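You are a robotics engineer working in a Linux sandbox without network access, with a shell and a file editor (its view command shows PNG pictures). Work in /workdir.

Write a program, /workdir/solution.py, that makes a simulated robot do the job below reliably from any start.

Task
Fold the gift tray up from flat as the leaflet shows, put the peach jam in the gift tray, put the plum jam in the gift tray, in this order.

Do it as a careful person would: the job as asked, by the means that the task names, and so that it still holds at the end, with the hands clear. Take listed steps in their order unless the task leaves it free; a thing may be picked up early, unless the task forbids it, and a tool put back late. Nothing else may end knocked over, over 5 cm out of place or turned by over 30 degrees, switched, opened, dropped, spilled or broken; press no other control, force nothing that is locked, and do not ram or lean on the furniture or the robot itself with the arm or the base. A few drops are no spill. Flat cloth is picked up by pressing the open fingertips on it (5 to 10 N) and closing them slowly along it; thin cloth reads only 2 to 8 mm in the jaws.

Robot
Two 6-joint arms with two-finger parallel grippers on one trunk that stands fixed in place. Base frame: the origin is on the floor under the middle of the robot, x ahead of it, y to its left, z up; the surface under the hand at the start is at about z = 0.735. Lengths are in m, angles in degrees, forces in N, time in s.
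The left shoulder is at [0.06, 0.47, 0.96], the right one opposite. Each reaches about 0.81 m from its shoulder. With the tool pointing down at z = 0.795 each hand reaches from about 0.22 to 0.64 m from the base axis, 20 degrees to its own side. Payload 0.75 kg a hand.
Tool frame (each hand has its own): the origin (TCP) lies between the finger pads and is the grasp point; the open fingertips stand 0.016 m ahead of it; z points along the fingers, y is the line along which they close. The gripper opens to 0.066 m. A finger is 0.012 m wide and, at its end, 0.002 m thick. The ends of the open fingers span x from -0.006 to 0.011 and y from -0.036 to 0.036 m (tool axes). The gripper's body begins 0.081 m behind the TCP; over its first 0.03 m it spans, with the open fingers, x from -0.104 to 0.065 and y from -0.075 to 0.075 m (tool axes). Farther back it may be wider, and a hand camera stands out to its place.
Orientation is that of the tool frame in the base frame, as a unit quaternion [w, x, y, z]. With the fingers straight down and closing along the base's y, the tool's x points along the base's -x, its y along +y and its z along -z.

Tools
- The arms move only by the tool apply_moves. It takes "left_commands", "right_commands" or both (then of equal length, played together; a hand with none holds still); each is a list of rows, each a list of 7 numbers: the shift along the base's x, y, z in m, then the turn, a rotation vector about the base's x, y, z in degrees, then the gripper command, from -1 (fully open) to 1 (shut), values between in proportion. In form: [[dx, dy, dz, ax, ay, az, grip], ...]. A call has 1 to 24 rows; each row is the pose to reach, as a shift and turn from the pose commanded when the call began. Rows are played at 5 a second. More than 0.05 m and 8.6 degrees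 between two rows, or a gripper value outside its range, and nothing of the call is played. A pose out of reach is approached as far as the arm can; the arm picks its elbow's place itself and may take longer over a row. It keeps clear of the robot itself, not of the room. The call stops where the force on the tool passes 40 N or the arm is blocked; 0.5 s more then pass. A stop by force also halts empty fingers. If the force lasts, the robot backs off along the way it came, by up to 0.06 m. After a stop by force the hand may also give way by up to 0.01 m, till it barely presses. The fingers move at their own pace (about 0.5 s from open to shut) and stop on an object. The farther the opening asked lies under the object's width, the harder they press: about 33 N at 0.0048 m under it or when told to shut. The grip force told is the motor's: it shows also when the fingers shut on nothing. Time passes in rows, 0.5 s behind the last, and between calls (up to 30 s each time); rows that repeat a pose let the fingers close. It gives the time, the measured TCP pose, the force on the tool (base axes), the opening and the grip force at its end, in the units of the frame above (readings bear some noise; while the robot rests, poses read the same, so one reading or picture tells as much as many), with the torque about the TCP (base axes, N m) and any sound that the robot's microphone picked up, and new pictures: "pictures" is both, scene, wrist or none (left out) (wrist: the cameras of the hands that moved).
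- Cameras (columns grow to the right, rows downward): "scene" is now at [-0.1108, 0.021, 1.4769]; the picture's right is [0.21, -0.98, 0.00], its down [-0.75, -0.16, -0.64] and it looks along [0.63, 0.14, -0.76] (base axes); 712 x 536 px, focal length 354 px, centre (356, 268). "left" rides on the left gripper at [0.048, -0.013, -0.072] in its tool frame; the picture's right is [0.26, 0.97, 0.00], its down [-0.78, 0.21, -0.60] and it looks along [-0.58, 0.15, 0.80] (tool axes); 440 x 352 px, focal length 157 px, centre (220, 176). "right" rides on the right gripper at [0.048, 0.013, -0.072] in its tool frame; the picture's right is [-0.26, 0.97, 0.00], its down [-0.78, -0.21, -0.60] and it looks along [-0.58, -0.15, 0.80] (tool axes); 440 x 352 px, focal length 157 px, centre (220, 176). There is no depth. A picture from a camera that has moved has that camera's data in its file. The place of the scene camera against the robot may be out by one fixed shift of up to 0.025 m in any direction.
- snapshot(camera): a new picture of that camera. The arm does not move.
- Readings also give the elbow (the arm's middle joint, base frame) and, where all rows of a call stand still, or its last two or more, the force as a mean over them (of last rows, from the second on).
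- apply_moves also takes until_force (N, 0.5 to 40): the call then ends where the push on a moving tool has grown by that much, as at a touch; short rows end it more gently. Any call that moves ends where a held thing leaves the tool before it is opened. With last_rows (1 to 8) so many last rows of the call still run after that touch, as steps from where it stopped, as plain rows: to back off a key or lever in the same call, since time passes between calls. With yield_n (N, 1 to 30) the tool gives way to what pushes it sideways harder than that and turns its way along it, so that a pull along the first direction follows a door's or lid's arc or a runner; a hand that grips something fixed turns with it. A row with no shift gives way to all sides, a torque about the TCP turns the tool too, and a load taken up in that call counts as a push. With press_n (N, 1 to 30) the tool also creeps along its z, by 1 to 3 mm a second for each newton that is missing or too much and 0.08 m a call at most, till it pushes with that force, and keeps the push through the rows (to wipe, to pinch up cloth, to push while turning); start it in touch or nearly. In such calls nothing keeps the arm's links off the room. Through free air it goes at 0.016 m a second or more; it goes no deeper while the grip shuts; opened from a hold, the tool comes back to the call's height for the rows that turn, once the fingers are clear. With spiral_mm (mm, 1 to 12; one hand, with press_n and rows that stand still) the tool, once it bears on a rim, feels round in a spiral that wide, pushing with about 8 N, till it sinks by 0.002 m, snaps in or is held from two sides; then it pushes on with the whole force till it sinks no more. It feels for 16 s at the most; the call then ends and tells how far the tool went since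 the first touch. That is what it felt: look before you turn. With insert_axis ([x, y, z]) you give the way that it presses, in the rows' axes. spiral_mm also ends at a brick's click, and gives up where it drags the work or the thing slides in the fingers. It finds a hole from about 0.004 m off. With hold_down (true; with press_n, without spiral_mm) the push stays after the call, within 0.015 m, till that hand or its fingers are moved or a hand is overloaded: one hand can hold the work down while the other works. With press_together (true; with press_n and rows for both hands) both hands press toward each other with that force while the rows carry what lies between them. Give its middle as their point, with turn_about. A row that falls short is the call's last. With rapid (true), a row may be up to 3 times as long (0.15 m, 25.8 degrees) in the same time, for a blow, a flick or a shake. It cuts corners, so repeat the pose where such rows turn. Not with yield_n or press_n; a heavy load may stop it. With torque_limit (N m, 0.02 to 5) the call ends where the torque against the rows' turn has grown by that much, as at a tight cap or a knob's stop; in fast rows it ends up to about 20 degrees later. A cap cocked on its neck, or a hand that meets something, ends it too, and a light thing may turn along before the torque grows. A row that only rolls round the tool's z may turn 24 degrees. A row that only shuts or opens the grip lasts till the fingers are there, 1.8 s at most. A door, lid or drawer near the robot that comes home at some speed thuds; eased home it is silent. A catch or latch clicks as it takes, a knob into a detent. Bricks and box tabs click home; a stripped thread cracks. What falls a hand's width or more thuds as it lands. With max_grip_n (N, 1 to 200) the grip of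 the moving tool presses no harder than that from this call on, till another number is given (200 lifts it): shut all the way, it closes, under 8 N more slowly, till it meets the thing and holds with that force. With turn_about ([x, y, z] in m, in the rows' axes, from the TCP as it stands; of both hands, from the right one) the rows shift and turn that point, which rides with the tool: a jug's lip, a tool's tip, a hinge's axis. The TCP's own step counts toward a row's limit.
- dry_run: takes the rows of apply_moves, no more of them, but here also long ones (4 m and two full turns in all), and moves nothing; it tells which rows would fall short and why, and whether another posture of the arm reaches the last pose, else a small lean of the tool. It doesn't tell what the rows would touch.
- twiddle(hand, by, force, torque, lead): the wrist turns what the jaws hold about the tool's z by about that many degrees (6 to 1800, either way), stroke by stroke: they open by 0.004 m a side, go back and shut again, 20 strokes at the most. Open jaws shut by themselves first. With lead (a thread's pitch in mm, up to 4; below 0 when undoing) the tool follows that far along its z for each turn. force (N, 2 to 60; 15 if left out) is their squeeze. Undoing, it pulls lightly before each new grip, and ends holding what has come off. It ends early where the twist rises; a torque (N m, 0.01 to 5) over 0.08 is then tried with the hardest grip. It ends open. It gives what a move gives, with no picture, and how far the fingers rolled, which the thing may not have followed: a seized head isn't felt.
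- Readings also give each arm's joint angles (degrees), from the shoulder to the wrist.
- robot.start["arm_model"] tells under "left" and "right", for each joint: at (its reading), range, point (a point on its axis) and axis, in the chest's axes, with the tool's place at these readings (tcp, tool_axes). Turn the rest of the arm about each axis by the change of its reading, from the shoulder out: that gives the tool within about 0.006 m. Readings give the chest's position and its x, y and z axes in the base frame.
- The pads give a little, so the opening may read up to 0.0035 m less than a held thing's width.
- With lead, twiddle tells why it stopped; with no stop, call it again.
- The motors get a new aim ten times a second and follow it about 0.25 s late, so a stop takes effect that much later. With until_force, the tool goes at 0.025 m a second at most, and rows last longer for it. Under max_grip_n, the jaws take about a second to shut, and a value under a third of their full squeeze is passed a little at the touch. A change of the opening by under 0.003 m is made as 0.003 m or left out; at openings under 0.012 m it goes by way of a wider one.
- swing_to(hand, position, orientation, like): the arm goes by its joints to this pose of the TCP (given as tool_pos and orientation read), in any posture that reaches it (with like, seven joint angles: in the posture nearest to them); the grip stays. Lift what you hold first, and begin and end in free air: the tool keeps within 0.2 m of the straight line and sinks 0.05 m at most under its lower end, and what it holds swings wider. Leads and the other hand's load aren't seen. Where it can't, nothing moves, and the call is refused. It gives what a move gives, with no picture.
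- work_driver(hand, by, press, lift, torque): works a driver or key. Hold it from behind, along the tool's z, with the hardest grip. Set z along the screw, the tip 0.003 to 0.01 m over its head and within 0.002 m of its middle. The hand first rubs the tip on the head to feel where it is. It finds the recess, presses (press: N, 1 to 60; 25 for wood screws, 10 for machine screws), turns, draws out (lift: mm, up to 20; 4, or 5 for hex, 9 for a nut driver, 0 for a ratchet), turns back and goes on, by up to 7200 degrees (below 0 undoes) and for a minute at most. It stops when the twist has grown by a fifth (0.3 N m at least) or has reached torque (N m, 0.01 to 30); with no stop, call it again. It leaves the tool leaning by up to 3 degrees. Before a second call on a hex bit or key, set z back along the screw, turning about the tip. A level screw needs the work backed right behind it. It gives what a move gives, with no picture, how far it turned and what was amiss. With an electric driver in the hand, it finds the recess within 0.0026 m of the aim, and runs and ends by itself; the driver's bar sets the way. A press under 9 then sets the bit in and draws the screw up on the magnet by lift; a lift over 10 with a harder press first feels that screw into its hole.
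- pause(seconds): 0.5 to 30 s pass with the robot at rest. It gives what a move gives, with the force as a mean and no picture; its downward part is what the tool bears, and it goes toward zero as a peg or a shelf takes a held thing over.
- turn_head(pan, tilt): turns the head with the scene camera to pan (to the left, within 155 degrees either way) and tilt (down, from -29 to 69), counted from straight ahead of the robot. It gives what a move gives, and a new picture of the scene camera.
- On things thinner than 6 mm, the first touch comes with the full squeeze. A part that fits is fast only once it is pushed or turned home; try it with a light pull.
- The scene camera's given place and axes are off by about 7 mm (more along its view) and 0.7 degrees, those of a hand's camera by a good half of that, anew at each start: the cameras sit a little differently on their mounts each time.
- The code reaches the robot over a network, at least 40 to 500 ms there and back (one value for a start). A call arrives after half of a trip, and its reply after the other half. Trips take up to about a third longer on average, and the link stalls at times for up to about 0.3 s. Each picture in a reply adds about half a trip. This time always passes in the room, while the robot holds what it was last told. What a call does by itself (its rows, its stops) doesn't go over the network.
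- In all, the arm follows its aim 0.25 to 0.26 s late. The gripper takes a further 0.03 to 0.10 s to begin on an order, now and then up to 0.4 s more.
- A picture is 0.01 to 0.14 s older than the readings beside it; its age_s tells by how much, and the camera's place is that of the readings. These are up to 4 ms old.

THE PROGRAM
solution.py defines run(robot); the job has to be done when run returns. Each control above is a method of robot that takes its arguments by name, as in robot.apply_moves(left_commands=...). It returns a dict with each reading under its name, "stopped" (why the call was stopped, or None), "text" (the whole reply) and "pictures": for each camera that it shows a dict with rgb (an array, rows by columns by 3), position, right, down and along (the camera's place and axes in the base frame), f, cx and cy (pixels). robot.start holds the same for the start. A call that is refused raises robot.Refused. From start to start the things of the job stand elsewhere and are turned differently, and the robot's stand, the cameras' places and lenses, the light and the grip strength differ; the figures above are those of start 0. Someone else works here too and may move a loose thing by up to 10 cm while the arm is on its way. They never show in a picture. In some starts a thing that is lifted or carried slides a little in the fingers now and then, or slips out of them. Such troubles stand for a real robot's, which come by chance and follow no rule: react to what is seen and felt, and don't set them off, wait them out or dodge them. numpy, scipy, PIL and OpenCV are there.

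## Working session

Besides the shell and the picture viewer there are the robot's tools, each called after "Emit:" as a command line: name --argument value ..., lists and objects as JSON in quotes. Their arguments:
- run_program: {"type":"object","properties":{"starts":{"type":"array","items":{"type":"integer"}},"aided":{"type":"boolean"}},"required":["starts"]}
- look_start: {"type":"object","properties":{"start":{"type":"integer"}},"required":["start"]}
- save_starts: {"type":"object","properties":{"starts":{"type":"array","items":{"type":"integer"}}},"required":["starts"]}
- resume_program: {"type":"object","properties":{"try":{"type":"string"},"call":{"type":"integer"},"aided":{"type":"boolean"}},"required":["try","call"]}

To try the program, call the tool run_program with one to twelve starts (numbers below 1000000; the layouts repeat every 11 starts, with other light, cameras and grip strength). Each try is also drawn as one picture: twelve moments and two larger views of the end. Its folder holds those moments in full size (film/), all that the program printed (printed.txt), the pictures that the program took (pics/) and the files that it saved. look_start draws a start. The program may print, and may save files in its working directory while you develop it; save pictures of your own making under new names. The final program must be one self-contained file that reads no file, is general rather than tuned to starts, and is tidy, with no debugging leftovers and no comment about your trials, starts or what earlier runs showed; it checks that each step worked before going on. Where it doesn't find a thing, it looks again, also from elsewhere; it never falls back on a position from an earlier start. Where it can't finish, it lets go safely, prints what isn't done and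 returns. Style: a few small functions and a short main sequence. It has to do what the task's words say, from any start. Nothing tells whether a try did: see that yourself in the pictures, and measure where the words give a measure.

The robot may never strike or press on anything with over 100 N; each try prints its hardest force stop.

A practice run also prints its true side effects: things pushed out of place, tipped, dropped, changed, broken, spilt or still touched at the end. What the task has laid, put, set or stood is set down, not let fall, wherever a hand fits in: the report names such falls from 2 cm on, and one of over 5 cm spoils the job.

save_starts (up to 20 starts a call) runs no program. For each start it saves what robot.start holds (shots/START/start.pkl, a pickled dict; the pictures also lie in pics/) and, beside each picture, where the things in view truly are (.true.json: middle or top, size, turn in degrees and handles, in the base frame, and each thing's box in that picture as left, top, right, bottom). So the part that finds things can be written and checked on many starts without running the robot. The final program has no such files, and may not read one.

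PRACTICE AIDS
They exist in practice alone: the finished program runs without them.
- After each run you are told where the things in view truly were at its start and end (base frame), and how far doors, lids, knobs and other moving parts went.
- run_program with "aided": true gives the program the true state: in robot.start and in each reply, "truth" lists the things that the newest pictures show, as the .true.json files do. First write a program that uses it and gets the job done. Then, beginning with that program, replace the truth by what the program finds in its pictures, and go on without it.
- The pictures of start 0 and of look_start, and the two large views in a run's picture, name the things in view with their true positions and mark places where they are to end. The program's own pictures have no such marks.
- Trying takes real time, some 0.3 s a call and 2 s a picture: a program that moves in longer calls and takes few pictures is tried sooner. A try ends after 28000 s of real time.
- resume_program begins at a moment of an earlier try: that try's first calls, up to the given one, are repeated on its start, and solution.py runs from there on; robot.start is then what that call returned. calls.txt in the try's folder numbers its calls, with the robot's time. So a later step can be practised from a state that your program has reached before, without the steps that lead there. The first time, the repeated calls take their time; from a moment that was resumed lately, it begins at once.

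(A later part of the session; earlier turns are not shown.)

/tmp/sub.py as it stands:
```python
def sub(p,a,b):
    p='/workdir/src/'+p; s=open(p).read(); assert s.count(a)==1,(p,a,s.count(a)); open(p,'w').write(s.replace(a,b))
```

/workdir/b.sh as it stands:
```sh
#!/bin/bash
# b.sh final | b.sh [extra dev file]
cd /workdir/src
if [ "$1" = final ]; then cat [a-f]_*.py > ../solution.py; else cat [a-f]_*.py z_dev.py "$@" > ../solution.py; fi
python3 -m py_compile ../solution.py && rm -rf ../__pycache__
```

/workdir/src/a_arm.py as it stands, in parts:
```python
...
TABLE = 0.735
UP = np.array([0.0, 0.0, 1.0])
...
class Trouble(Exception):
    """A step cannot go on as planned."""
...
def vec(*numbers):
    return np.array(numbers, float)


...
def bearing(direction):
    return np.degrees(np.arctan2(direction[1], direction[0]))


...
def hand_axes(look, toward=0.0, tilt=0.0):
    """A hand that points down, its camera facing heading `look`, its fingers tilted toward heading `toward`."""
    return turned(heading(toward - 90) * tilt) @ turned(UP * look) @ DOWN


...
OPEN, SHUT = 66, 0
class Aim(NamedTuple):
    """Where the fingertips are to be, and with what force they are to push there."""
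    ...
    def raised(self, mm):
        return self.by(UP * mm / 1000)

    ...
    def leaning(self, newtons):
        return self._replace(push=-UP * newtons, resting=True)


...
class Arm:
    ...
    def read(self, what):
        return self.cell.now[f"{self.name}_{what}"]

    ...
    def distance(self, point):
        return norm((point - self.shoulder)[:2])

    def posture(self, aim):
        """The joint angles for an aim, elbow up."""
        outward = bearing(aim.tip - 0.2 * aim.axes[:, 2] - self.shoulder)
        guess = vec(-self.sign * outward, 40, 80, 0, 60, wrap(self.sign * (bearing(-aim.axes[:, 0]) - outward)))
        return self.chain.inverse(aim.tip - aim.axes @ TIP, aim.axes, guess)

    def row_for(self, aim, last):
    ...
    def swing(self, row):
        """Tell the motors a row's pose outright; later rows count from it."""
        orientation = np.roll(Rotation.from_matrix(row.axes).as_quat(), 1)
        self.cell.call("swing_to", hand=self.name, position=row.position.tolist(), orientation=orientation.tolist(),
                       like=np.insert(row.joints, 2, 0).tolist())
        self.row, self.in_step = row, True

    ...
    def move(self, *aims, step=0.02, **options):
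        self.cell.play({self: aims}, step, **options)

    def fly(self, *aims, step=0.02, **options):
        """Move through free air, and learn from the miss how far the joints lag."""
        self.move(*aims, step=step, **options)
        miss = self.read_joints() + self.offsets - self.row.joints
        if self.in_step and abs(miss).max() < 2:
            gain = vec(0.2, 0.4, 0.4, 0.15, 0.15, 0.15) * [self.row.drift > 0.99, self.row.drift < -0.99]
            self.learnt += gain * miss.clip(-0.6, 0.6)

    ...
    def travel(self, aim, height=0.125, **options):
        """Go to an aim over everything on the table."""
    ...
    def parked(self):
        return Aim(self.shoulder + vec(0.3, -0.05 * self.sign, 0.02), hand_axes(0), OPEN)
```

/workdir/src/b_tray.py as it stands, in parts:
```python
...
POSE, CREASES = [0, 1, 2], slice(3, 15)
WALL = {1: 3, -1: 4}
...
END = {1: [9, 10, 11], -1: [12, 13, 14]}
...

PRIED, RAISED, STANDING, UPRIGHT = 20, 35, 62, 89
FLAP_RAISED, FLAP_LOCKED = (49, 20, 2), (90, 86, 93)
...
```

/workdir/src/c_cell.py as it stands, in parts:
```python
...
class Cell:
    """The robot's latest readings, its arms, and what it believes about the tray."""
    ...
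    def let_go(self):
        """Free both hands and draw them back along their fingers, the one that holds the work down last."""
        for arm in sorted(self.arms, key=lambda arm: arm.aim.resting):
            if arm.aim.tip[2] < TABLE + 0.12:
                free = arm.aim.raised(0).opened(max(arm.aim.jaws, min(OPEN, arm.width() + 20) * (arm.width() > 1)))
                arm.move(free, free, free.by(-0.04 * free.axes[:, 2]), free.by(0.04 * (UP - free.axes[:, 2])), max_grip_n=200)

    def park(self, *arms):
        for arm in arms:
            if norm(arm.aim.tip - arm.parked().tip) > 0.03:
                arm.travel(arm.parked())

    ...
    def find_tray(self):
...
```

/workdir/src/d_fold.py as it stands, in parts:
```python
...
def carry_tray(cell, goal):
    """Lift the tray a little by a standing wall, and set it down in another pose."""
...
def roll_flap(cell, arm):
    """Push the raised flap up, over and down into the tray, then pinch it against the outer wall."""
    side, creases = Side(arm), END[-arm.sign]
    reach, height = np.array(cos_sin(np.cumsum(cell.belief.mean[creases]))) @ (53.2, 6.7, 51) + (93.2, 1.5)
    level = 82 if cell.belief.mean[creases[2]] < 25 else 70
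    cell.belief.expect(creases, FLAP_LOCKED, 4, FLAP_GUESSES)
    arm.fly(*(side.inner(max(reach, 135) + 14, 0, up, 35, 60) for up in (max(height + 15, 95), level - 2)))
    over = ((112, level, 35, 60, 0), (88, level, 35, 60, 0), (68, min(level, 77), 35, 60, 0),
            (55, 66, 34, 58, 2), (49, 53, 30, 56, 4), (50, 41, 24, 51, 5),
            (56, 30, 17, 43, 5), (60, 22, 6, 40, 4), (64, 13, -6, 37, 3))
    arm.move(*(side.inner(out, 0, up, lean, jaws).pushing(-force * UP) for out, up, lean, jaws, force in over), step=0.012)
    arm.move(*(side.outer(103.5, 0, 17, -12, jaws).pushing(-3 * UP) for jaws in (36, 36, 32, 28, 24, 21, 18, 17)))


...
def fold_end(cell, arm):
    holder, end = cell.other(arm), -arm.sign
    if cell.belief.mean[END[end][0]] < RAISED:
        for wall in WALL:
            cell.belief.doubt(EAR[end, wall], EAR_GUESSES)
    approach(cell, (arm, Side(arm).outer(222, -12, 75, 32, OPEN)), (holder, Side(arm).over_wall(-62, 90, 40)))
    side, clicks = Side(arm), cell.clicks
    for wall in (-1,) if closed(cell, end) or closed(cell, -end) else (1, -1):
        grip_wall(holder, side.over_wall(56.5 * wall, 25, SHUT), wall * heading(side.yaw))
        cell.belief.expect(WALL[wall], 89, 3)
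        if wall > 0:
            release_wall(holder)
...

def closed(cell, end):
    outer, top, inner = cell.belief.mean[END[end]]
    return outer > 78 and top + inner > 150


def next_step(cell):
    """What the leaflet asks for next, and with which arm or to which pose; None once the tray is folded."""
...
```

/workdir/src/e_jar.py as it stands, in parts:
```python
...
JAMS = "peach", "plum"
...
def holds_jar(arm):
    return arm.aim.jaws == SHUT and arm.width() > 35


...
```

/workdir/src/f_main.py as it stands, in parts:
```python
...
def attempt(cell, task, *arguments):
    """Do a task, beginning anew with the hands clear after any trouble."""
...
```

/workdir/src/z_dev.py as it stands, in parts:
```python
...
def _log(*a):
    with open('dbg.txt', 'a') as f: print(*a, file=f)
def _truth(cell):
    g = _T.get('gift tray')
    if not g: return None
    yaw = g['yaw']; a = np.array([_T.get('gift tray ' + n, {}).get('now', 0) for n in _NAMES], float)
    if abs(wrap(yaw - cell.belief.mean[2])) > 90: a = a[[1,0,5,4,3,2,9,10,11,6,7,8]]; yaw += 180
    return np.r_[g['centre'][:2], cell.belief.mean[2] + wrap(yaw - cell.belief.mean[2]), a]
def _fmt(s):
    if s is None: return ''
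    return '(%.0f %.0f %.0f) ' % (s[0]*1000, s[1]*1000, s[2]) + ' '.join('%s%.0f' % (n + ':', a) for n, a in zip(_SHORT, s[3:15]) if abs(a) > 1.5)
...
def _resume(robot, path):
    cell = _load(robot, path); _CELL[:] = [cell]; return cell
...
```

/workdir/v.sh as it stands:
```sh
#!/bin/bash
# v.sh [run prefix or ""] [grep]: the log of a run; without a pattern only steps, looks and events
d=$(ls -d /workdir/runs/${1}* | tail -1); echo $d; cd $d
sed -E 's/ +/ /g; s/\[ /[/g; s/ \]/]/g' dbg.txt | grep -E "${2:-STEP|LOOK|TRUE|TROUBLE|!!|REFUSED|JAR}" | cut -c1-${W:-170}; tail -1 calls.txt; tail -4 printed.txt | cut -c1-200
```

```bash
cd /workdir; cat > /tmp/ed.py <<'EOF'
exec(open('/tmp/sub.py').read())
f='/workdir/src/d_fold.py'
sub(f,"""    level = 82 if cell.belief.mean[creases[2]] < 25 else 70
""","""    level = np.clip(height - 10, 70, 82)
""")
sub(f,"""    if cell.belief.mean[END[end][0]] < RAISED:
        for wall in WALL:""","""    if not raised(cell, end):
        for wall in WALL:""")
sub(f,"""    if cell.belief.mean[END[end][0]] < RAISED:
        if arm is cell.left:""","""    if not raised(cell, end):
        if arm is cell.left:""")
sub(f,"""    if cell.belief.mean[END[end][0]] < RAISED:
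        raise Trouble""","""    if not raised(cell, end):
        raise Trouble""")
sub(f,"""def closed(cell, end):""","""def raised(cell, end):
    outer, top, _ = cell.belief.mean[END[end]]
    return outer + top > 48


def closed(cell, end):""")
f='/workdir/src/b_tray.py'
sub(f,"PRIED, RAISED, STANDING, UPRIGHT = 20, 35, 62, 89","PRIED, STANDING, UPRIGHT = 20, 62, 89")
EOF
python3 /tmp/ed.py; grep -n RAISED src/*.py; grep -h STEP runs/095_start1203/dbg.txt runs/095_start33017/dbg.txt | tr '\n' ';'; cat /tmp/sub.py
```

```text
src/b_tray.py:24:PRIED, RAISED, STANDING, UPRIGHT = 20, 35, 62, 89
src/b_tray.py:25:FLAP_RAISED, FLAP_LOCKED = (49, 20, 2), (90, 86, 93)
src/b_tray.py:27:FLAP_GUESSES = ((0, 0, 0), (12, 5, 2), (25, 10, 0), (37, 15, 0), FLAP_RAISED, (52, 40, 15), (52, 55, 30), (55, 58, 55),
src/d_fold.py:277:    cell.belief.expect(END[-arm.sign], FLAP_RAISED, 6, FLAP_GUESSES)
src/d_fold.py:321:    if cell.belief.mean[END[end][0]] < RAISED:
src/d_fold.py:331:    if cell.belief.mean[END[end][0]] < RAISED:
src/d_fold.py:338:    if cell.belief.mean[END[end][0]] < RAISED:
STEP #2 fold_tray;STEP #4 shove_blank;STEP #16 fold_wall right;STEP #58 carry_tray;STEP #69 fold_wall left;STEP #105 carry_tray;STEP #116 fold_ears right;STEP #135 fold_ears left;STEP #154 fold_end left;STEP #196 fold_end right;STEP #235 pack_jar peach;STEP #256 pack_jar plum;STEP #2 fold_tray;STEP #4 shove_blank;STEP #16 fold_wall right;STEP #67 carry_tray;STEP #78 fold_wall left;STEP #106 carry_tray;STEP #117 fold_ears right;STEP #136 fold_ears left;STEP #155 fold_end left;STEP #200 fold_end right;STEP #239 pack_jar peach;STEP #260 pack_jar plum;def sub(p,a,b):
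    p='/workdir/src/'+p; s=open(p).read(); assert s.count(a)==1,(p,a,s.count(a)); open(p,'w').write(s.replace(a,b))Traceback (most recent call last):
  File "/tmp/ed.py", line 3, in <module>
    sub(f,"""    level = 82 if cell.belief.mean[creases[2]] < 25 else 70
    ~~~^^^^^^^^^^^^^^^^^^^^^^^^^^^^^^^^^^^^^^^^^^^^^^^^^^^^^^^^^^^^^^^^^
    ""","""    level = np.clip(height - 10, 70, 82)
    ^^^^^^^^^^^^^^^^^^^^^^^^^^^^^^^^^^^^^^^^^^^^^^^
    """)
    ^^^^
  File "<string>", line 2, in sub
FileNotFoundError: [Errno 2] No such file or directory: '/workdir/src//workdir/src/d_fold.py'
```

```bash
cd /workdir; sed -i "s#f='/workdir/src/#f='#" /tmp/ed.py; python3 /tmp/ed.py; grep -n RAISED src/*.py | cut -c1-100
cat > /tmp/xa.py <<'EOF'
def run(robot):
    cell=_resume(robot,'/workdir/runs/095_start33017/state239.pkl')
    carry_tray(cell,(0.42,-0.13,-75))
    _log('=== moved')
    real=cell.look; n=[0]
    def look(*arms):
        real(*arms)
        if holds_jar(cell.left) and not n[0]:
            n[0]=1; raise Trouble('test')
    cell.look=look
    for kind in JAMS: print(attempt(cell,pack_jar,kind))
    cell.park(*cell.arms)
EOF
./b.sh /tmp/xa.py
```

```text
src/b_tray.py:25:FLAP_RAISED, FLAP_LOCKED = (49, 20, 2), (90, 86, 93)
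src/b_tray.py:27:FLAP_GUESSES = ((0, 0, 0), (12, 5, 2), (25, 10, 0), (37, 15, 0), FLAP_RAISED, (52, 
src/d_fold.py:277:    cell.belief.expect(END[-arm.sign], FLAP_RAISED, 6, FLAP_GUESSES)
```

Emit:
resume_program --try "095_start33017" --call 239 --aided true

```text
start 33017: the program crashed; ended at 576 s after 11 calls; force stops 0; side effects: none; picture: runs/096_start33017/film.png
truly, at the start (base frame, m): gift tray middle [0.468, -0.049, 0.736], turned 126.0 degrees; peach jam middle [0.601, 0.229, 0.782], turned 91.0 degrees; gift tray inside top [0.465, -0.052, 0.738], turned 126.0 degrees; plum jam middle [0.492, 0.242, 0.782], turned 71.0 degrees; gift tray back wall middle [0.401, -0.099, 0.736], turned to -0.0 degrees (shut 90.0, open 0.0); gift tray left back ear middle [0.47, -0.19, 0.736], turned to 0.0 degrees (shut 90.0, open 0.0); gift tray right back ear middle [0.334, -0.006, 0.736], turned to -0.0 degrees (shut 90.0, open 0.0); gift tray left outer wall middle [0.539, -0.146, 0.736], turned to 0.0 degrees (shut 90.0, open 0.0); gift tray left wall top middle [0.557, -0.17, 0.736], turned to -0.0 degrees (shut 90.0, open 0.0); gift tray right outer wall middle [0.397, 0.047, 0.736], turned to 0.0 degrees (shut 90.0, open 0.0); gift tray left inner wall middle [0.574, -0.194, 0.736], turned to -0.0 degrees (shut 90.0, open 0.0); gift tray front wall middle [0.535, 0.0, 0.736], turned to -0.0 degrees (shut 90.0, open 0.0); gift tray right wall top middle [0.379, 0.071, 0.736], turned to -0.0 degrees (shut 90.0, open 0.0); gift tray left front ear middle [0.602, -0.093, 0.736], turned to -0.0 degrees (shut 90.0, open 0.0); gift tray right inner wall middle [0.362, 0.095, 0.736], turned to -0.0 degrees (shut 90.0, open 0.0);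 gift tray right front ear middle [0.466, 0.091, 0.736], turned to -0.0 degrees (shut 90.0, open 0.0)
truly, at the end (base frame, m): gift tray middle [0.417, -0.134, 0.736], turned 104.0 degrees; peach jam middle [0.601, 0.229, 0.782], turned 91.0 degrees; gift tray inside top [0.413, -0.135, 0.738], turned 104.0 degrees; plum jam middle [0.492, 0.242, 0.782], turned 71.0 degrees; gift tray back wall middle [0.363, -0.148, 0.763], turned to 90.3 degrees (shut 90.0, open 0.0); gift tray left wall top middle [0.439, -0.222, 0.79], turned to 86.8 degrees (shut 90.0, open 0.0); gift tray left back ear middle [0.409, -0.229, 0.762], turned to 89.5 degrees (shut 90.0, open 0.0); gift tray right wall top middle [0.395, -0.047, 0.79], turned to 88.2 degrees (shut 90.0, open 0.0); gift tray left inner wall middle [0.438, -0.218, 0.764], turned to 92.4 degrees (shut 90.0, open 0.0); gift tray front wall middle [0.472, -0.12, 0.763], turned to 89.4 degrees (shut 90.0, open 0.0); gift tray right outer wall middle [0.394, -0.043, 0.763], turned to 89.5 degrees (shut 90.0, open 0.0); small jam board middle [0.546, 0.236, 0.741], turned 83.0 degrees
truly, parts that move: gift tray back wall turns from 90 (shut) to 0 (open) degrees: -0 at the start, -0 to 151.4 on the way, 90.3 at the end; gift tray left back ear turns from 90 (shut) to 0 (open) degrees: 0 at the start, -46.7 to 138.2 on the way, 89.5 at the end; gift tray right back ear turns from 90 (shut) to 0 (open) degrees: -0 at the start, -46.7 to 138.8 on the way, 89.5 at the end; gift tray left outer wall turns from 90 (shut) to 0 (open) degrees: 0 at the start, 0 to 90.5 on the way, 89.5 at the end; gift tray left wall top turns from 90 (shut) to 0 (open) degrees: -0 at the start, -0 to 99.4 on the way, 86.8 at the end;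 gift tray right outer wall turns from 90 (shut) to 0 (open) degrees: 0 at the start, 0 to 90.5 on the way, 89.5 at the end; gift tray left inner wall turns from 90 (shut) to 0 (open) degrees: -0 at the start, -0 to 108.9 on the way, 92.4 at the end; gift tray front wall turns from 90 (shut) to 0 (open) degrees: -0 at the start, -0 to 147.1 on the way, 89.4 at the end
Traceback (most recent call last):
  File "solution.py", line 1453, in run
    for kind in JAMS: print(attempt(cell,pack_jar,kind))
                            ~~~~~~~^^^^^^^^^^^^^^^^^^^^
  File "solution.py", line 1327, in attempt
    task(cell, *arguments)
    ~~~~^^^^^^^^^^^^^^^^^^
  File "solution.py", line 1429, in wrapped
    try: return f(*a, **k)
                ~^^^^^^^^^
  File "solution.py", line 1304, in pack_jar
    top = find_jar(cell, kind)
  File "solution.py", line 1222, in find_jar
    cell.park(*cell.arms)
    ~~~~~~~~~^^^^^^^^^^^^
  File "solution.py", line 699, in park
    arm.travel(arm.parked())
    ~~~~~~~~~~^^^^^^^^^^^^^^
  File "solution.py", line 255, in travel
    self.fly(start, *between, end, aim, step=0.03, **options)
    ~~~~~~~~^^^^^^^^^^^^^^^^^^^^^^^^^^^^^^^^^^^^^^^^^^^^^^^^^
  File "solution.py", line 234, in fly
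    self.move(*aims, step=step, **options)
    ~~~~~~~~~^^^^^^^^^^^^^^^^^^^^^^^^^^^^^
  File "solution.py", line 230, in move
    self.cell.play({self: aims}, step, **options)
    ~~~~~~~~~~~~~~^^^^^^^^^^^^^^^^^^^^^^^^^^^^^^^
  File "solution.py", line 1395, in _play
    try: _play0(cell, aims, *a, **k)
         ~~~~~~^^^^^^^^^^^^^^^^^^^^^
  File "solution.py", line 665, in play
    reply = self.call("apply_moves", **{f"{arm.name}_commands": arm.commands(rows[arm][:24]) for arm in rows}, **options)
  File "solution.py", line 1383, in _call
    _dump(cell)
    ~~~~~^^^^^^
  File "solution.py", line 1371, in _dump
    _pk.dump((d, cell.belief.__dict__, arms, _T), open('state%03d.pkl' % _N[0], 'wb'))
    ~~~~~~~~^^^^^^^^^^^^^^^^^^^^^^^^^^^^^^^^^^^^^^^^^^^^^^^^^^^^^^^^^^^^^^^^^^^^^^^^^^
AttributeError: Can't get local object 'run.<locals>.look'
```

```bash
cd /workdir; cat > /tmp/xa.py <<'EOF'
def run(robot):
    cell=_resume(robot,'/workdir/runs/095_start33017/state239.pkl')
    carry_tray(cell,(0.42,-0.13,-75))
    _log('=== moved')
    real=Cell.look; n=[0]
    def look(cell,*arms):
        real(cell,*arms)
        if holds_jar(cell.left) and not n[0]:
            n[0]=1; raise Trouble('test')
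    Cell.look=look
    for kind in JAMS: print(attempt(cell,pack_jar,kind))
    cell.park(*cell.arms)
EOF
./b.sh /tmp/xa.py
```

```text
(no output)
```

Emit:
resume_program --try "095_start33017" --call 239 --aided true

```text
start 33017: the program ran to its end; ended at 732 s after 81 calls; force stops 0; side effects: none; picture: runs/097_start33017/film.png
truly, at the start (base frame, m): gift tray middle [0.468, -0.049, 0.736], turned 126.0 degrees; peach jam middle [0.601, 0.229, 0.782], turned 91.0 degrees; gift tray inside top [0.465, -0.052, 0.738], turned 126.0 degrees; plum jam middle [0.492, 0.242, 0.782], turned 71.0 degrees; gift tray back wall middle [0.401, -0.099, 0.736], turned to -0.0 degrees (shut 90.0, open 0.0); gift tray left back ear middle [0.47, -0.19, 0.736], turned to 0.0 degrees (shut 90.0, open 0.0); gift tray right back ear middle [0.334, -0.006, 0.736], turned to -0.0 degrees (shut 90.0, open 0.0); gift tray left outer wall middle [0.539, -0.146, 0.736], turned to 0.0 degrees (shut 90.0, open 0.0); gift tray left wall top middle [0.557, -0.17, 0.736], turned to -0.0 degrees (shut 90.0, open 0.0); gift tray right outer wall middle [0.397, 0.047, 0.736], turned to 0.0 degrees (shut 90.0, open 0.0); gift tray left inner wall middle [0.574, -0.194, 0.736], turned to -0.0 degrees (shut 90.0, open 0.0); gift tray front wall middle [0.535, 0.0, 0.736], turned to -0.0 degrees (shut 90.0, open 0.0); gift tray right wall top middle [0.379, 0.071, 0.736], turned to -0.0 degrees (shut 90.0, open 0.0); gift tray left front ear middle [0.602, -0.093, 0.736], turned to -0.0 degrees (shut 90.0, open 0.0); gift tray right inner wall middle [0.362, 0.095, 0.736], turned to -0.0 degrees (shut 90.0, open 0.0); gift tray right front ear middle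 [0.466, 0.091, 0.736], turned to -0.0 degrees (shut 90.0, open 0.0)
truly, at the end (base frame, m): gift tray middle [0.348, -0.034, 0.736], turned 89.0 degrees; peach jam middle [0.345, -0.069, 0.773], turned 52.0 degrees; gift tray inside top [0.344, -0.034, 0.738], turned 89.0 degrees; plum jam middle [0.346, 0.006, 0.773], turned 39.0 degrees; small jam board middle [0.547, 0.236, 0.741], turned 83.0 degrees; gift tray left wall top middle [0.347, -0.124, 0.79], turned to 86.8 degrees (shut 90.0, open 0.0); gift tray left outer wall middle [0.347, -0.127, 0.763], turned to 89.5 degrees (shut 90.0, open 0.0); gift tray left inner wall middle [0.347, -0.12, 0.764], turned to 92.4 degrees (shut 90.0, open 0.0); gift tray left back ear middle [0.315, -0.123, 0.761], turned to 89.5 degrees (shut 90.0, open 0.0); gift tray right wall top middle [0.35, 0.057, 0.79], turned to 88.2 degrees (shut 90.0, open 0.0); gift tray right outer wall middle [0.35, 0.06, 0.763], turned to 89.5 degrees (shut 90.0, open 0.0); gift tray right inner wall middle [0.35, 0.053, 0.764], turned to 91.0 degrees (shut 90.0, open 0.0)
truly, parts that move: gift tray back wall turns from 90 (shut) to 0 (open) degrees: -0 at the start, -0 to 90.4 on the way, 90.4 at the end; gift tray left back ear turns from 90 (shut) to 0 (open) degrees: 0 at the start, 0 to 89.5 on the way, 89.5 at the end; gift tray right back ear turns from 90 (shut) to 0 (open) degrees: -0 at the start, -0 to 89.5 on the way, 89.5 at the end; gift tray left outer wall turns from 90 (shut) to 0 (open) degrees: 0 at the start, 0 to 89.5 on the way, 89.5 at the end; gift tray left wall top turns from 90 (shut) to 0 (open) degrees: -0 at the start, -0 to 86.8 on the way, 86.8 at the end; gift tray right outer wall turns from 90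 (shut) to 0 (open) degrees: 0 at the start, 0 to 89.5 on the way, 89.5 at the end; gift tray left inner wall turns from 90 (shut) to 0 (open) degrees: -0 at the start, -0 to 92.4 on the way, 92.4 at the end; gift tray front wall turns from 90 (shut) to 0 (open) degrees: -0 at the start, -0 to 89.4 on the way, 89.4 at the end
Beginning anew: test
True
True
```

```bash
cd /workdir; W=120 ./v.sh 097 "STEP|TROUBLE|!!|JAR|set_down|put_back|===" 
```

```text
/workdir/runs/097_start33017
STEP #239 carry_tray
=== moved
STEP #250 pack_jar peach
 JAR #252 peach scene [604 241 812] true [0.601, 0.229, 0.782] tilt 0
 JAR #252 plum scene [492 254 812] true [0.492, 0.242, 0.782] tilt 0
STEP #253 carry_tray
 JAR #266 peach left [604 233 812] true [0.601, 0.229, 0.782] tilt 0
 #272 l put_back [-261 259 125] d [0 -3 -4] F6 w49.7 | (348 -34 -91) w+:89 w-:90 e++:90 e+-:90 e-+:90 e--:90 o+:90 t+:87
 #273 l set_down [-261 259 125] d [-1 -2 -5] F12 w49.7 | (348 -34 -91) w+:89 w-:90 e++:90 e+-:90 e-+:90 e--:90 o+:90 t+:
 #275 l set_down [-261 259 125] d [1 2 -82] F6 w49.7 | (348 -34 -91) w+:89 w-:90 e++:90 e+-:90 e-+:90 e--:90 o+:90 t+:87
 #276 l set_down [-261 259 125] d [1 1 -83] F5 w63.7 | (348 -34 -91) w+:89 w-:90 e++:90 e+-:90 e-+:90 e--:90 o+:90 t+:87
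 #277 l set_down [-261 259 195] d [-1 -5 -81] F6 w63.7 | (348 -34 -91) w+:89 w-:90 e++:90 e+-:90 e-+:90 e--:90 o+:90 t+:
TROUBLE #277 pack_jar test
STEP #277 pack_jar peach
 JAR #281 peach scene [605 239 812] true [0.604, 0.227, 0.782] tilt 0
 JAR #281 plum scene [492 254 812] true [0.492, 0.242, 0.782] tilt 0
 JAR #284 peach left [605 233 812] true [0.604, 0.227, 0.782] tilt 0
 #290 l set_down [42 2 122] d [0 -1 -4] F5 w49.7 | (348 -34 -91) w+:89 w-:90 e++:90 e+-:90 e-+:90 e--:90 o+:90 t+:87 i+:
 #292 l set_down [42 2 122] d [4 -1 -85] F5 w49.7 | (348 -34 -91) w+:89 w-:90 e++:90 e+-:90 e-+:90 e--:90 o+:90 t+:87 i+
 #293 l set_down [42 2 122] d [4 -1 -86] F2 w63.7 | (348 -34 -91) w+:89 w-:90 e++:90 e+-:90 e-+:90 e--:90 o+:90 t+:87 i+
 #294 l set_down [42 2 192] d [-3 -5 -82] F6 w63.7 | (348 -34 -91) w+:89 w-:90 e++:90 e+-:90 e-+:90 e--:90 o+:90 t+:87 i
 JAR #298 peach scene [344 -66 812] true [0.345, -0.069, 0.773] tilt 0
 JAR #298 plum scene [492 254 812] true [0.492, 0.242, 0.782] tilt 0
STEP #299 pack_jar plum
 JAR #300 peach scene [343 -66 812] true [0.345, -0.069, 0.773] tilt 0
 JAR #300 plum scene [493 254 812] true [0.492, 0.242, 0.782] tilt 0
 JAR #303 plum left [492 246 812] true [0.492, 0.242, 0.782] tilt 0
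 #309 l set_down [-35 2 122] d [-1 -2 -4] F14 w50.2 | (348 -34 -91) w+:89 w-:90 e++:90 e+-:90 e-+:90 e--:90 o+:90 t+:87 
 #311 l set_down [-35 2 122] d [3 -1 -84] F5 w50.2 | (348 -34 -91) w+:89 w-:90 e++:90 e+-:90 e-+:90 e--:90 o+:90 t+:87 i
 #312 l set_down [-35 2 122] d [3 -1 -85] F4 w64.3 | (348 -34 -91) w+:89 w-:90 e++:90 e+-:90 e-+:90 e--:90 o+:90 t+:87 i
 #313 l set_down [-35 2 192] d [-3 -5 -83] F5 w64.3 | (348 -34 -91) w+:89 w-:90 e++:90 e+-:90 e-+:90 e--:90 o+:90 t+:87 
 JAR #317 peach scene [344 -66 812] true [0.345, -0.069, 0.773] tilt 0
 JAR #317 plum scene [342 11 812] true [0.346, 0.006, 0.773] tilt 0
320 731.2 s snapshot
Beginning anew: test
True
True
```

```bash
cd /workdir; cat > /tmp/xd.py <<'EOF'
_run0=run
def run(robot):
    cell = Cell(robot)
    for arm in cell.arms:
        arm.swing(arm.row_for(arm.parked(), arm.row._replace(joints=arm.posture(arm.parked()))))
    cell.find_tray()
    x,y,_=cell.belief.mean[POSE]
    T={(.496,-.041):(.1,0),(.451,-.143):(0,-.1),(.42,-.04):(-.1,0),(.441,-.145):(.07,-.07),(.482,-.06):(.07,-.07),(.418,-.121):(-.07,-.07),(.468,-.049):(.085,.05)}
    g=_T['gift tray']['centre']
    k=min(T,key=lambda k:np.hypot(k[0]-g[0],k[1]-g[1])); sh=vec(*T[k],0)
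    arm=cell.right
    def aim(p,up):
        o=bearing(p-arm.shoulder); return Aim(p+UP*up/1000,hand_axes(o,o,np.interp(arm.distance(p),(0.47,0.67),(0,35))),SHUT)
    p=vec(g[0],g[1],TABLE)+0.3*sh*0
    arm.travel(aim(p,60)); arm.fly(aim(p,20)); arm.move(aim(p,4),aim(p,4).leaning(0),aim(p,4).leaning(8))
    arm.move(aim(p+sh,4).leaning(8),step=0.008); arm.move(aim(p+sh,4).leaning(0),aim(p+sh,70))
    cell.park(arm); _log('=== moved')
    try:
        step=next_step(cell); step[0](cell,*step[1:])
    except Trouble as t: print('surprise:',t); cell.let_go()
    real=fold_wall
    def stop(*a): print('at fold_wall',_fmt(_truth(cell))); raise KeyboardInterrupt
    globals()['fold_wall']=stop
    try: print(attempt(cell,fold_tray))
    except KeyboardInterrupt: pass
EOF
./b.sh /tmp/xd.py
```

```text
(no output)
```

Emit:
run_program --starts '[4,9,7,5,6]' --aided true

```text
start 4: the program ran to its end; ended at 90 s after 47 calls; force stops 0; side effects: none; picture: runs/098_start4/film.png
truly, at the start (base frame, m): gift tray middle [0.496, -0.041, 0.736], turned -59.0 degrees; peach jam middle [0.385, 0.29, 0.782], turned -121.0 degrees; gift tray inside top [0.5, -0.039, 0.738], turned -59.0 degrees; plum jam middle [0.47, 0.22, 0.782], turned -141.0 degrees; gift tray front wall middle [0.425, -0.084, 0.736], turned to -0.0 degrees (shut 90.0, open 0.0); gift tray left front ear middle [0.367, 0.015, 0.736], turned to -0.0 degrees (shut 90.0, open 0.0); gift tray left outer wall middle [0.435, 0.062, 0.736], turned to 0.0 degrees (shut 90.0, open 0.0); gift tray right front ear middle [0.485, -0.181, 0.736], turned to -0.0 degrees (shut 90.0, open 0.0); gift tray left wall top middle [0.419, 0.087, 0.736], turned to -0.0 degrees (shut 90.0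, open 0.0); gift tray left inner wall middle [0.404, 0.113, 0.736], turned to -0.0 degrees (shut 90.0, open 0.0); small jam board middle [0.428, 0.255, 0.741], turned -129.0 degrees; gift tray right outer wall middle [0.558, -0.144, 0.736], turned to 0.0 degrees (shut 90.0, open 0.0); gift tray back wall middle [0.568, 0.002, 0.736], turned to -0.0 degrees (shut 90.0, open 0.0); gift tray left back ear middle [0.508, 0.099, 0.736], turned to 0.0 degrees (shut 90.0, open 0.0); gift tray right wall top middle [0.573, -0.17, 0.736], turned to -0.0 degrees (shut 90.0, open 0.0); gift tray right inner wall middle [0.589, -0.195, 0.736], turned to -0.0 degrees (shut 90.0, open 0.0)
truly, at the end (base frame, m): gift tray middle [0.413, -0.086, 0.737], turned -4.0 degrees; peach jam middle [0.385, 0.29, 0.782], turned -121.0 degrees; plum jam middle [0.471, 0.221, 0.782], turned -141.0 degrees; gift tray left back ear middle [0.304, 0.004, 0.737], turned to 0.4 degrees (shut 90.0, open 0.0); gift tray right wall top middle [0.562, -0.096, 0.737], turned to -0.1 degrees (shut 90.0, open 0.0); gift tray right inner wall middle [0.591, -0.099, 0.737], turned to 0.2 degrees (shut 90.0, open 0.0); gift tray right outer wall middle [0.532, -0.094, 0.737], turned to 0.0 degrees (shut 90.0, open 0.0); gift tray left inner wall middle [0.234, -0.073, 0.737], turned to 0.2 degrees (shut 90.0, open 0.0); gift tray left wall top middle [0.263, -0.075, 0.737], turned to -0.2 degrees (shut 90.0, open 0.0); gift tray left outer wall middle [0.293, -0.077, 0.737], turned to 0.0 degrees (shut 90.0, open 0.0); gift tray right front ear middle [0.521, -0.175, 0.737], turned to -0.0 degrees (shut 90.0, open 0.0); gift tray right back ear middle [0.533, -0.012, 0.737], turned to 0.0 degrees (shut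 90.0, open 0.0); gift tray back wall middle [0.419, -0.003, 0.737], turned to 0.2 degrees (shut 90.0, open 0.0); gift tray left front ear middle [0.292, -0.159, 0.737], turned to 0.0 degrees (shut 90.0, open 0.0); gift tray front wall middle [0.407, -0.169, 0.737], turned to 0.2 degrees (shut 90.0, open 0.0); leaflet middle [0.844, -0.06, 0.868], turned -86.0 degrees
truly, parts that move: gift tray front wall turns from 90 (shut) to 0 (open) degrees: -0 at the start, -0 to 0.2 on the way, 0.2 at the end; gift tray left front ear turns from 90 (shut) to 0 (open) degrees: -0 at the start, -0 to -0 on the way, 0 at the end; gift tray left outer wall turns from 90 (shut) to 0 (open) degrees: 0 at the start, 0 to 0 on the way, 0 at the end; gift tray right front ear turns from 90 (shut) to 0 (open) degrees: -0 at the start, -0 to -0 on the way, -0 at the end; gift tray left wall top turns from 90 (shut) to 0 (open) degrees: -0 at the start, -0.4 to 0.3 on the way, -0.2 at the end; gift tray left inner wall turns from 90 (shut) to 0 (open) degrees: -0 at the start, -0 to 0.4 on the way, 0.2 at the end; gift tray right outer wall turns from 90 (shut) to 0 (open) degrees: 0 at the start, 0 to 0.1 on the way, 0 at the end; gift tray back wall turns from 90 (shut) to 0 (open) degrees: -0 at the start, -0 to 0.2 on the way, 0.2 at the end
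surprise: the tray has changed
at fold_wall (413 -86 -4)

start 9: the program ran to its end; ended at 72 s after 33 calls; force stops 0; side effects: none; picture: runs/098_start9/film.png
truly, at the start (base frame, m): gift tray middle [0.451, -0.143, 0.736], turned -86.0 degrees; peach jam middle [0.42, 0.232, 0.782], turned -79.0 degrees; gift tray inside top [0.455, -0.143, 0.738], turned -86.0 degrees; plum jam middle [0.529, 0.239, 0.782], turned -99.0 degrees; gift tray front wall middle [0.368, -0.148, 0.736], turned to -0.0 degrees (shut 90.0, open 0.0); gift tray right front ear middle [0.377, -0.263, 0.736], turned to -0.0 degrees (shut 90.0, open 0.0); small jam board middle [0.475, 0.235, 0.741], turned -87.0 degrees; gift tray right outer wall middle [0.459, -0.263, 0.736], turned to 0.0 degrees (shut 90.0, open 0.0); gift tray right wall top middle [0.46, -0.293, 0.736], turned to -0.0 degrees (shut 90.0, open 0.0); gift tray left front ear middle [0.363, -0.034, 0.736], turned to -0.0 degrees (shut 90.0, open 0.0); gift tray right inner wall middle [0.462, -0.322, 0.736], turned to -0.0 degrees (shut 90.0, open 0.0); gift tray back wall middle [0.534, -0.138, 0.736], turned to -0.0 degrees (shut 90.0, open 0.0); gift tray right back ear middle [0.54, -0.253, 0.736], turned to -0.0 degrees (shut 90.0, open 0.0); gift tray left outer wall middle [0.444, -0.023, 0.736], turned to 0.0 degrees (shut 90.0, open 0.0); gift tray left wall top middle [0.442, 0.006, 0.736], turned to -0.0 degrees (shut 90.0, open 0.0); gift tray left inner wall middle [0.44, 0.036, 0.736], turned to -0.0 degrees (shut 90.0, open 0.0)
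truly, at the end (base frame, m): gift tray middle [0.422, -0.067, 0.737], turned 1.0 degrees; peach jam middle [0.42, 0.232, 0.782], turned -79.0 degrees; plum jam middle [0.529, 0.239, 0.782], turned -99.0 degrees; gift tray left back ear middle [0.305, 0.012, 0.737], turned to 0.3 degrees (shut 90.0, open 0.0); gift tray left wall top middle [0.272, -0.07, 0.736], turned to -0.0 degrees (shut 90.0, open 0.0); gift tray left inner wall middle [0.242, -0.071, 0.737], turned to 0.1 degrees (shut 90.0, open 0.0); gift tray left outer wall middle [0.302, -0.07, 0.737], turned to -0.0 degrees (shut 90.0, open 0.0); gift tray right front ear middle [0.538, -0.146, 0.737], turned to 0.0 degrees (shut 90.0, open 0.0); gift tray right wall top middle [0.571, -0.063, 0.737], turned to 0.4 degrees (shut 90.0, open 0.0); gift tray right outer wall middle [0.541, -0.064, 0.736], turned to 0.0 degrees (shut 90.0, open 0.0); gift tray right inner wall middle [0.601, -0.062, 0.737], turned to 0.0 degrees (shut 90.0, open 0.0); gift tray left front ear middle [0.309, -0.151, 0.737], turned to 0.2 degrees (shut 90.0, open 0.0); gift tray right back ear middle [0.534, 0.018, 0.737], turned to 0.0 degrees (shut 90.0, open 0.0); gift tray back wall middle [0.419, 0.016, 0.737], turned to 0.0 degrees (shut 90.0, open 0.0); gift tray front wall middle [0.424, -0.15, 0.737], turned to 0.1 degrees (shut 90.0, open 0.0); leaflet middle [0.796, -0.059, 0.868], turned -84.0 degrees
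truly, parts that move: gift tray front wall turns from 90 (shut) to 0 (open) degrees: -0 at the start, -0 to 0.1 on the way, 0.1 at the end; gift tray right front ear turns from 90 (shut) to 0 (open) degrees: -0 at the start, -0 to -0 on the way, 0 at the end; gift tray right outer wall turns from 90 (shut) to 0 (open) degrees: 0 at the start, 0 to 0.1 on the way, 0 at the end; gift tray right wall top turns from 90 (shut) to 0 (open) degrees: -0 at the start, -0 to 0.4 on the way, 0.4 at the end; gift tray left front ear turns from 90 (shut) to 0 (open) degrees: -0 at the start, -0 to 0.2 on the way, 0.2 at the end; gift tray right inner wall turns from 90 (shut) to 0 (open) degrees: -0 at the start, -0 to -0 on the way, 0 at the end; gift tray back wall turns from 90 (shut) to 0 (open) degrees: -0 at the start, -0 to -0 on the way, 0 at the end; gift tray right back ear turns from 90 (shut) to 0 (open) degrees: -0 at the start, -0 to -0 on the way, 0 at the end
surprise: the tray is not as expected
at fold_wall (422 -67 1)

start 7: the program ran to its end; ended at 229 s after 117 calls; force stops 0; side effects: none; picture: runs/098_start7/film.png
truly, at the start (base frame, m): gift tray middle [0.42, -0.04, 0.736], turned 162.0 degrees; peach jam middle [0.447, 0.326, 0.782], turned -121.0 degrees; gift tray inside top [0.419, -0.044, 0.738], turned 162.0 degrees; plum jam middle [0.532, 0.256, 0.782], turned -141.0 degrees; gift tray right back ear middle [0.286, -0.082, 0.736], turned to -0.0 degrees (shut 90.0, open 0.0); gift tray right outer wall middle [0.306, -0.003, 0.736], turned to 0.0 degrees (shut 90.0, open 0.0); gift tray back wall middle [0.394, -0.119, 0.736], turned to -0.0 degrees (shut 90.0, open 0.0); gift tray right wall top middle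 [0.278, 0.007, 0.736], turned to -0.0 degrees (shut 90.0, open 0.0); gift tray right inner wall middle [0.25, 0.016, 0.736], turned to -0.0 degrees (shut 90.0, open 0.0); gift tray right front ear middle [0.337, 0.073, 0.736], turned to -0.0 degrees (shut 90.0, open 0.0); gift tray front wall middle [0.447, 0.039, 0.736], turned to -0.0 degrees (shut 90.0, open 0.0); gift tray left back ear middle [0.503, -0.154, 0.736], turned to 0.0 degrees (shut 90.0, open 0.0); gift tray left outer wall middle [0.534, -0.078, 0.736], turned to 0.0 degrees (shut 90.0, open 0.0); small jam board middle [0.49, 0.291, 0.741], turned -129.0 degrees; gift tray left front ear middle [0.555, 0.001, 0.736], turned to -0.0 degrees (shut 90.0, open 0.0); gift tray left wall top middle [0.562, -0.088, 0.736], turned to -0.0 degrees (shut 90.0, open 0.0)
truly, at the end (base frame, m): gift tray middle [0.334, -0.044, 0.736], turned 164.0 degrees; peach jam middle [0.447, 0.326, 0.782], turned -121.0 degrees; gift tray inside top [0.333, -0.047, 0.738], turned 164.0 degrees; gift tray right front ear middle [0.247, 0.067, 0.737], turned to 0.0 degrees (shut 90.0, open 0.0); gift tray right wall top middle [0.19, -0.002, 0.737], turned to -0.0 degrees (shut 90.0, open 0.0); gift tray right inner wall middle [0.162, 0.006, 0.737], turned to -0.0 degrees (shut 90.0, open 0.0); gift tray right outer wall middle [0.219, -0.01, 0.737], turned to 0.3 degrees (shut 90.0, open 0.0); gift tray right back ear middle [0.202, -0.09, 0.737], turned to 0.0 degrees (shut 90.0, open 0.0); gift tray front wall middle [0.357, 0.036, 0.737], turned to 0.0 degrees (shut 90.0, open 0.0); gift tray back wall middle [0.311, -0.124, 0.737], turned to 0.1 degrees (shut 90.0, open 0.0); gift tray left front ear middle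 [0.467, 0.003, 0.737], turned to 0.0 degrees (shut 90.0, open 0.0); gift tray left outer wall middle [0.45, -0.077, 0.737], turned to 0.1 degrees (shut 90.0, open 0.0); gift tray left back ear middle [0.422, -0.154, 0.737], turned to 0.0 degrees (shut 90.0, open 0.0); gift tray left wall top middle [0.478, -0.085, 0.737], turned to 0.0 degrees (shut 90.0, open 0.0); gift tray left inner wall middle [0.507, -0.093, 0.737], turned to 0.0 degrees (shut 90.0, open 0.0); small jam board middle [0.49, 0.291, 0.741], turned -129.0 degrees
truly, parts that move: gift tray right back ear turns from 90 (shut) to 0 (open) degrees: -0 at the start, -0 to -0 on the way, 0 at the end; gift tray right outer wall turns from 90 (shut) to 0 (open) degrees: 0 at the start, 0 to 0.4 on the way, 0.3 at the end; gift tray back wall turns from 90 (shut) to 0 (open) degrees: -0 at the start, -0 to 0.1 on the way, 0.1 at the end; gift tray right wall top turns from 90 (shut) to 0 (open) degrees: -0 at the start, -0 to -0 on the way, -0 at the end; gift tray right inner wall turns from 90 (shut) to 0 (open) degrees: -0 at the start, -0 to -0 on the way, -0 at the end; gift tray right front ear turns from 90 (shut) to 0 (open) degrees: -0 at the start, -0 to -0 on the way, 0 at the end; gift tray front wall turns from 90 (shut) to 0 (open) degrees: -0 at the start, -0 to -0 on the way, 0 at the end; gift tray left back ear turns from 90 (shut) to 0 (open) degrees: 0 at the start, 0 to 0 on the way, 0 at the end
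surprise: the tray is not as expected
Beginning anew: a pose is out of reach
Beginning anew: a pose is out of reach
Beginning anew: a pose is out of reach
Beginning anew: a pose is out of reach
Beginning anew: a pose is out of reach
Beginning anew: a pose is out of reach
Beginning anew: a pose is out of reach
Beginning anew: a pose is out of reach
Beginning anew: a pose is out of reach
Beginning anew: a pose is out of reach
Beginning anew: a pose is out of reach
Beginning anew: a pose is out of reach
Beginning anew: a pose is out of reach
Beginning anew: a pose is out of reach
Beginning anew: a pose is out of reach
False

start 5: the program ran to its end; ended at 103 s after 55 calls; force stops 0; side effects: none; picture: runs/098_start5/film.png
truly, at the start (base frame, m): gift tray middle [0.441, -0.145, 0.736], turned 56.0 degrees; peach jam middle [0.42, 0.238, 0.782], turned -74.0 degrees; gift tray inside top [0.438, -0.143, 0.738], turned 56.0 degrees; plum jam middle [0.529, 0.253, 0.782], turned -94.0 degrees; gift tray back wall middle [0.373, -0.098, 0.736], turned to -0.0 degrees (shut 90.0, open 0.0); gift tray left back ear middle [0.309, -0.194, 0.736], turned to 0.0 degrees (shut 90.0, open 0.0); gift tray left outer wall middle [0.374, -0.244, 0.736], turned to 0.0 degrees (shut 90.0, open 0.0); gift tray left wall top middle [0.357, -0.269, 0.736], turned to -0.0 degrees (shut 90.0, open 0.0); gift tray right back ear middle [0.438, -0.004, 0.736], turned to -0.0 degrees (shut 90.0, open 0.0); gift tray left inner wall middle [0.341, -0.293, 0.736], turned to -0.0 degrees (shut 90.0, open 0.0); gift tray front wall middle [0.51, -0.192, 0.736], turned to -0.0 degrees (shut 90.0, open 0.0); gift tray right outer wall middle [0.509, -0.046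, 0.736], turned to 0.0 degrees (shut 90.0, open 0.0); gift tray left front ear middle [0.445, -0.286, 0.736], turned to -0.0 degrees (shut 90.0, open 0.0); gift tray right wall top middle [0.526, -0.021, 0.736], turned to -0.0 degrees (shut 90.0, open 0.0); gift tray right front ear middle [0.573, -0.096, 0.736], turned to -0.0 degrees (shut 90.0, open 0.0); gift tray right inner wall middle [0.542, 0.003, 0.736], turned to -0.0 degrees (shut 90.0, open 0.0)
truly, at the end (base frame, m): gift tray middle [0.434, -0.059, 0.737], turned 2.0 degrees; peach jam middle [0.42, 0.238, 0.782], turned -74.0 degrees; plum jam middle [0.529, 0.253, 0.782], turned -94.0 degrees; gift tray left back ear middle [0.317, 0.018, 0.737], turned to 0.0 degrees (shut 90.0, open 0.0); gift tray left inner wall middle [0.255, -0.066, 0.737], turned to 0.0 degrees (shut 90.0, open 0.0); gift tray left wall top middle [0.284, -0.065, 0.736], turned to -0.0 degrees (shut 90.0, open 0.0); gift tray right front ear middle [0.552, -0.137, 0.737], turned to 0.0 degrees (shut 90.0, open 0.0); gift tray right wall top middle [0.584, -0.054, 0.737], turned to 0.2 degrees (shut 90.0, open 0.0); gift tray right outer wall middle [0.554, -0.055, 0.737], turned to -0.0 degrees (shut 90.0, open 0.0); gift tray left outer wall middle [0.314, -0.064, 0.737], turned to -0.0 degrees (shut 90.0, open 0.0); gift tray right inner wall middle [0.613, -0.053, 0.737], turned to 0.0 degrees (shut 90.0, open 0.0); gift tray right back ear middle [0.546, 0.026, 0.737], turned to 0.0 degrees (shut 90.0, open 0.0); gift tray front wall middle [0.437, -0.143, 0.737], turned to 0.1 degrees (shut 90.0, open 0.0); gift tray left front ear middle [0.322, -0.145, 0.737], turned to 0.0 degrees (shut 90.0, open 0.0); gift tray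 back wall middle [0.431, 0.024, 0.737], turned to 0.1 degrees (shut 90.0, open 0.0); leaflet middle [0.806, -0.168, 0.868], turned -82.0 degrees
truly, parts that move: gift tray back wall turns from 90 (shut) to 0 (open) degrees: -0 at the start, -0 to 0.1 on the way, 0.1 at the end; gift tray left back ear turns from 90 (shut) to 0 (open) degrees: 0 at the start, 0 to 0 on the way, 0 at the end; gift tray left outer wall turns from 90 (shut) to 0 (open) degrees: 0 at the start, 0 to 0.1 on the way, -0 at the end; gift tray left wall top turns from 90 (shut) to 0 (open) degrees: -0 at the start, -0 to -0 on the way, -0 at the end; gift tray right back ear turns from 90 (shut) to 0 (open) degrees: -0 at the start, -0 to -0 on the way, 0 at the end; gift tray left inner wall turns from 90 (shut) to 0 (open) degrees: -0 at the start, -0 to 0.2 on the way, 0 at the end; gift tray front wall turns from 90 (shut) to 0 (open) degrees: -0 at the start, -0 to 0.1 on the way, 0.1 at the end; gift tray right outer wall turns from 90 (shut) to 0 (open) degrees: 0 at the start, 0 to 0 on the way, -0 at the end
surprise: the tray is not as expected
Beginning anew: a pose is out of reach
at fold_wall (434 -59 2)

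start 6: the program ran to its end; ended at 98 s after 47 calls; force stops 0; side effects: none; picture: runs/098_start6/film.png
truly, at the start (base frame, m): gift tray middle [0.468, -0.049, 0.736], turned 126.0 degrees; peach jam middle [0.601, 0.229, 0.782], turned 91.0 degrees; gift tray inside top [0.465, -0.052, 0.738], turned 126.0 degrees; plum jam middle [0.492, 0.242, 0.782], turned 71.0 degrees; gift tray back wall middle [0.401, -0.099, 0.736], turned to -0.0 degrees (shut 90.0, open 0.0); gift tray right back ear middle [0.334, -0.006, 0.736], turned to -0.0 degrees (shut 90.0, open 0.0); gift tray right outer wall middle [0.397, 0.047, 0.736], turned to 0.0 degrees (shut 90.0, open 0.0); gift tray right wall top middle [0.379, 0.071, 0.736], turned to -0.0 degrees (shut 90.0, open 0.0); gift tray right inner wall middle [0.362, 0.095, 0.736], turned to -0.0 degrees (shut 90.0, open 0.0); gift tray left back ear middle [0.47, -0.19, 0.736], turned to 0.0 degrees (shut 90.0, open 0.0); gift tray right front ear middle [0.466, 0.091, 0.736], turned to -0.0 degrees (shut 90.0, open 0.0); small jam board middle [0.546, 0.236, 0.741], turned 83.0 degrees; gift tray front wall middle [0.535, 0.0, 0.736], turned to -0.0 degrees (shut 90.0, open 0.0); gift tray left outer wall middle [0.539, -0.146, 0.736], turned to 0.0 degrees (shut 90.0, open 0.0); gift tray left wall top middle [0.557, -0.17, 0.736], turned to -0.0 degrees (shut 90.0, open 0.0); gift tray left inner wall middle [0.574, -0.194, 0.736], turned to -0.0 degrees (shut 90.0, open 0.0)
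truly, at the end (base frame, m): gift tray middle [0.442, -0.063, 0.736], turned -177.0 degrees; peach jam middle [0.601, 0.229, 0.782], turned 91.0 degrees; gift tray inside top [0.442, -0.067, 0.738], turned -177.0 degrees; plum jam middle [0.492, 0.242, 0.782], turned 71.0 degrees; gift tray left back ear middle [0.561, -0.138, 0.737], turned to -0.0 degrees (shut 90.0, open 0.0); gift tray right inner wall middle [0.263, -0.073, 0.737], turned to 0.1 degrees (shut 90.0, open 0.0); gift tray right wall top middle [0.292, -0.071, 0.737], turned to -0.1 degrees (shut 90.0, open 0.0); gift tray right front ear middle [0.323, 0.012, 0.737], turned to 0.0 degrees (shut 90.0, open 0.0); gift tray left wall top middle [0.591, -0.054, 0.737], turned to 0.1 degrees (shut 90.0, open 0.0); gift tray left outer wall middle [0.562, -0.056, 0.736], turned to -0.0 degrees (shut 90.0, open 0.0); gift tray right outer wall middle [0.322, -0.069, 0.737], turned to 0.0 degrees (shut 90.0, open 0.0); gift tray left inner wall middle [0.621, -0.052, 0.737], turned to 0.0 degrees (shut 90.0, open 0.0); gift tray back wall middle [0.447, -0.146, 0.737], turned to 0.1 degrees (shut 90.0, open 0.0); gift tray left front ear middle [0.552, 0.026, 0.737], turned to 0.1 degrees (shut 90.0, open 0.0); gift tray right back ear middle [0.332, -0.151, 0.737], turned to 0.2 degrees (shut 90.0, open 0.0); gift tray front wall middle [0.437, 0.02, 0.737], turned to 0.3 degrees (shut 90.0, open 0.0)
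truly, parts that move: gift tray back wall turns from 90 (shut) to 0 (open) degrees: -0 at the start, -0 to 0.1 on the way, 0.1 at the end; gift tray right back ear turns from 90 (shut) to 0 (open) degrees: -0 at the start, -0 to 0.2 on the way, 0.2 at the end; gift tray right outer wall turns from 90 (shut) to 0 (open) degrees: 0 at the start, 0 to 0.2 on the way, 0 at the end; gift tray right wall top turns from 90 (shut) to 0 (open) degrees: -0 at the start, -0.1 to 0.1 on the way, -0.1 at the end; gift tray right inner wall turns from 90 (shut) to 0 (open) degrees: -0 at the start, -0 to 0.1 on the way, 0.1 at the end; gift tray left back ear turns from 90 (shut) to 0 (open) degrees: 0 at the start, 0 to 0.1 on the way, -0 at the end; gift tray right front ear turns from 90 (shut) to 0 (open) degrees: -0 at the start, -0 to -0 on the way, 0 at the end; gift tray front wall turns from 90 (shut) to 0 (open) degrees: -0 at the start, -0 to 0.3 on the way, 0.3 at the end
surprise: the tray is not as expected
at fold_wall (442 -63 3)
```

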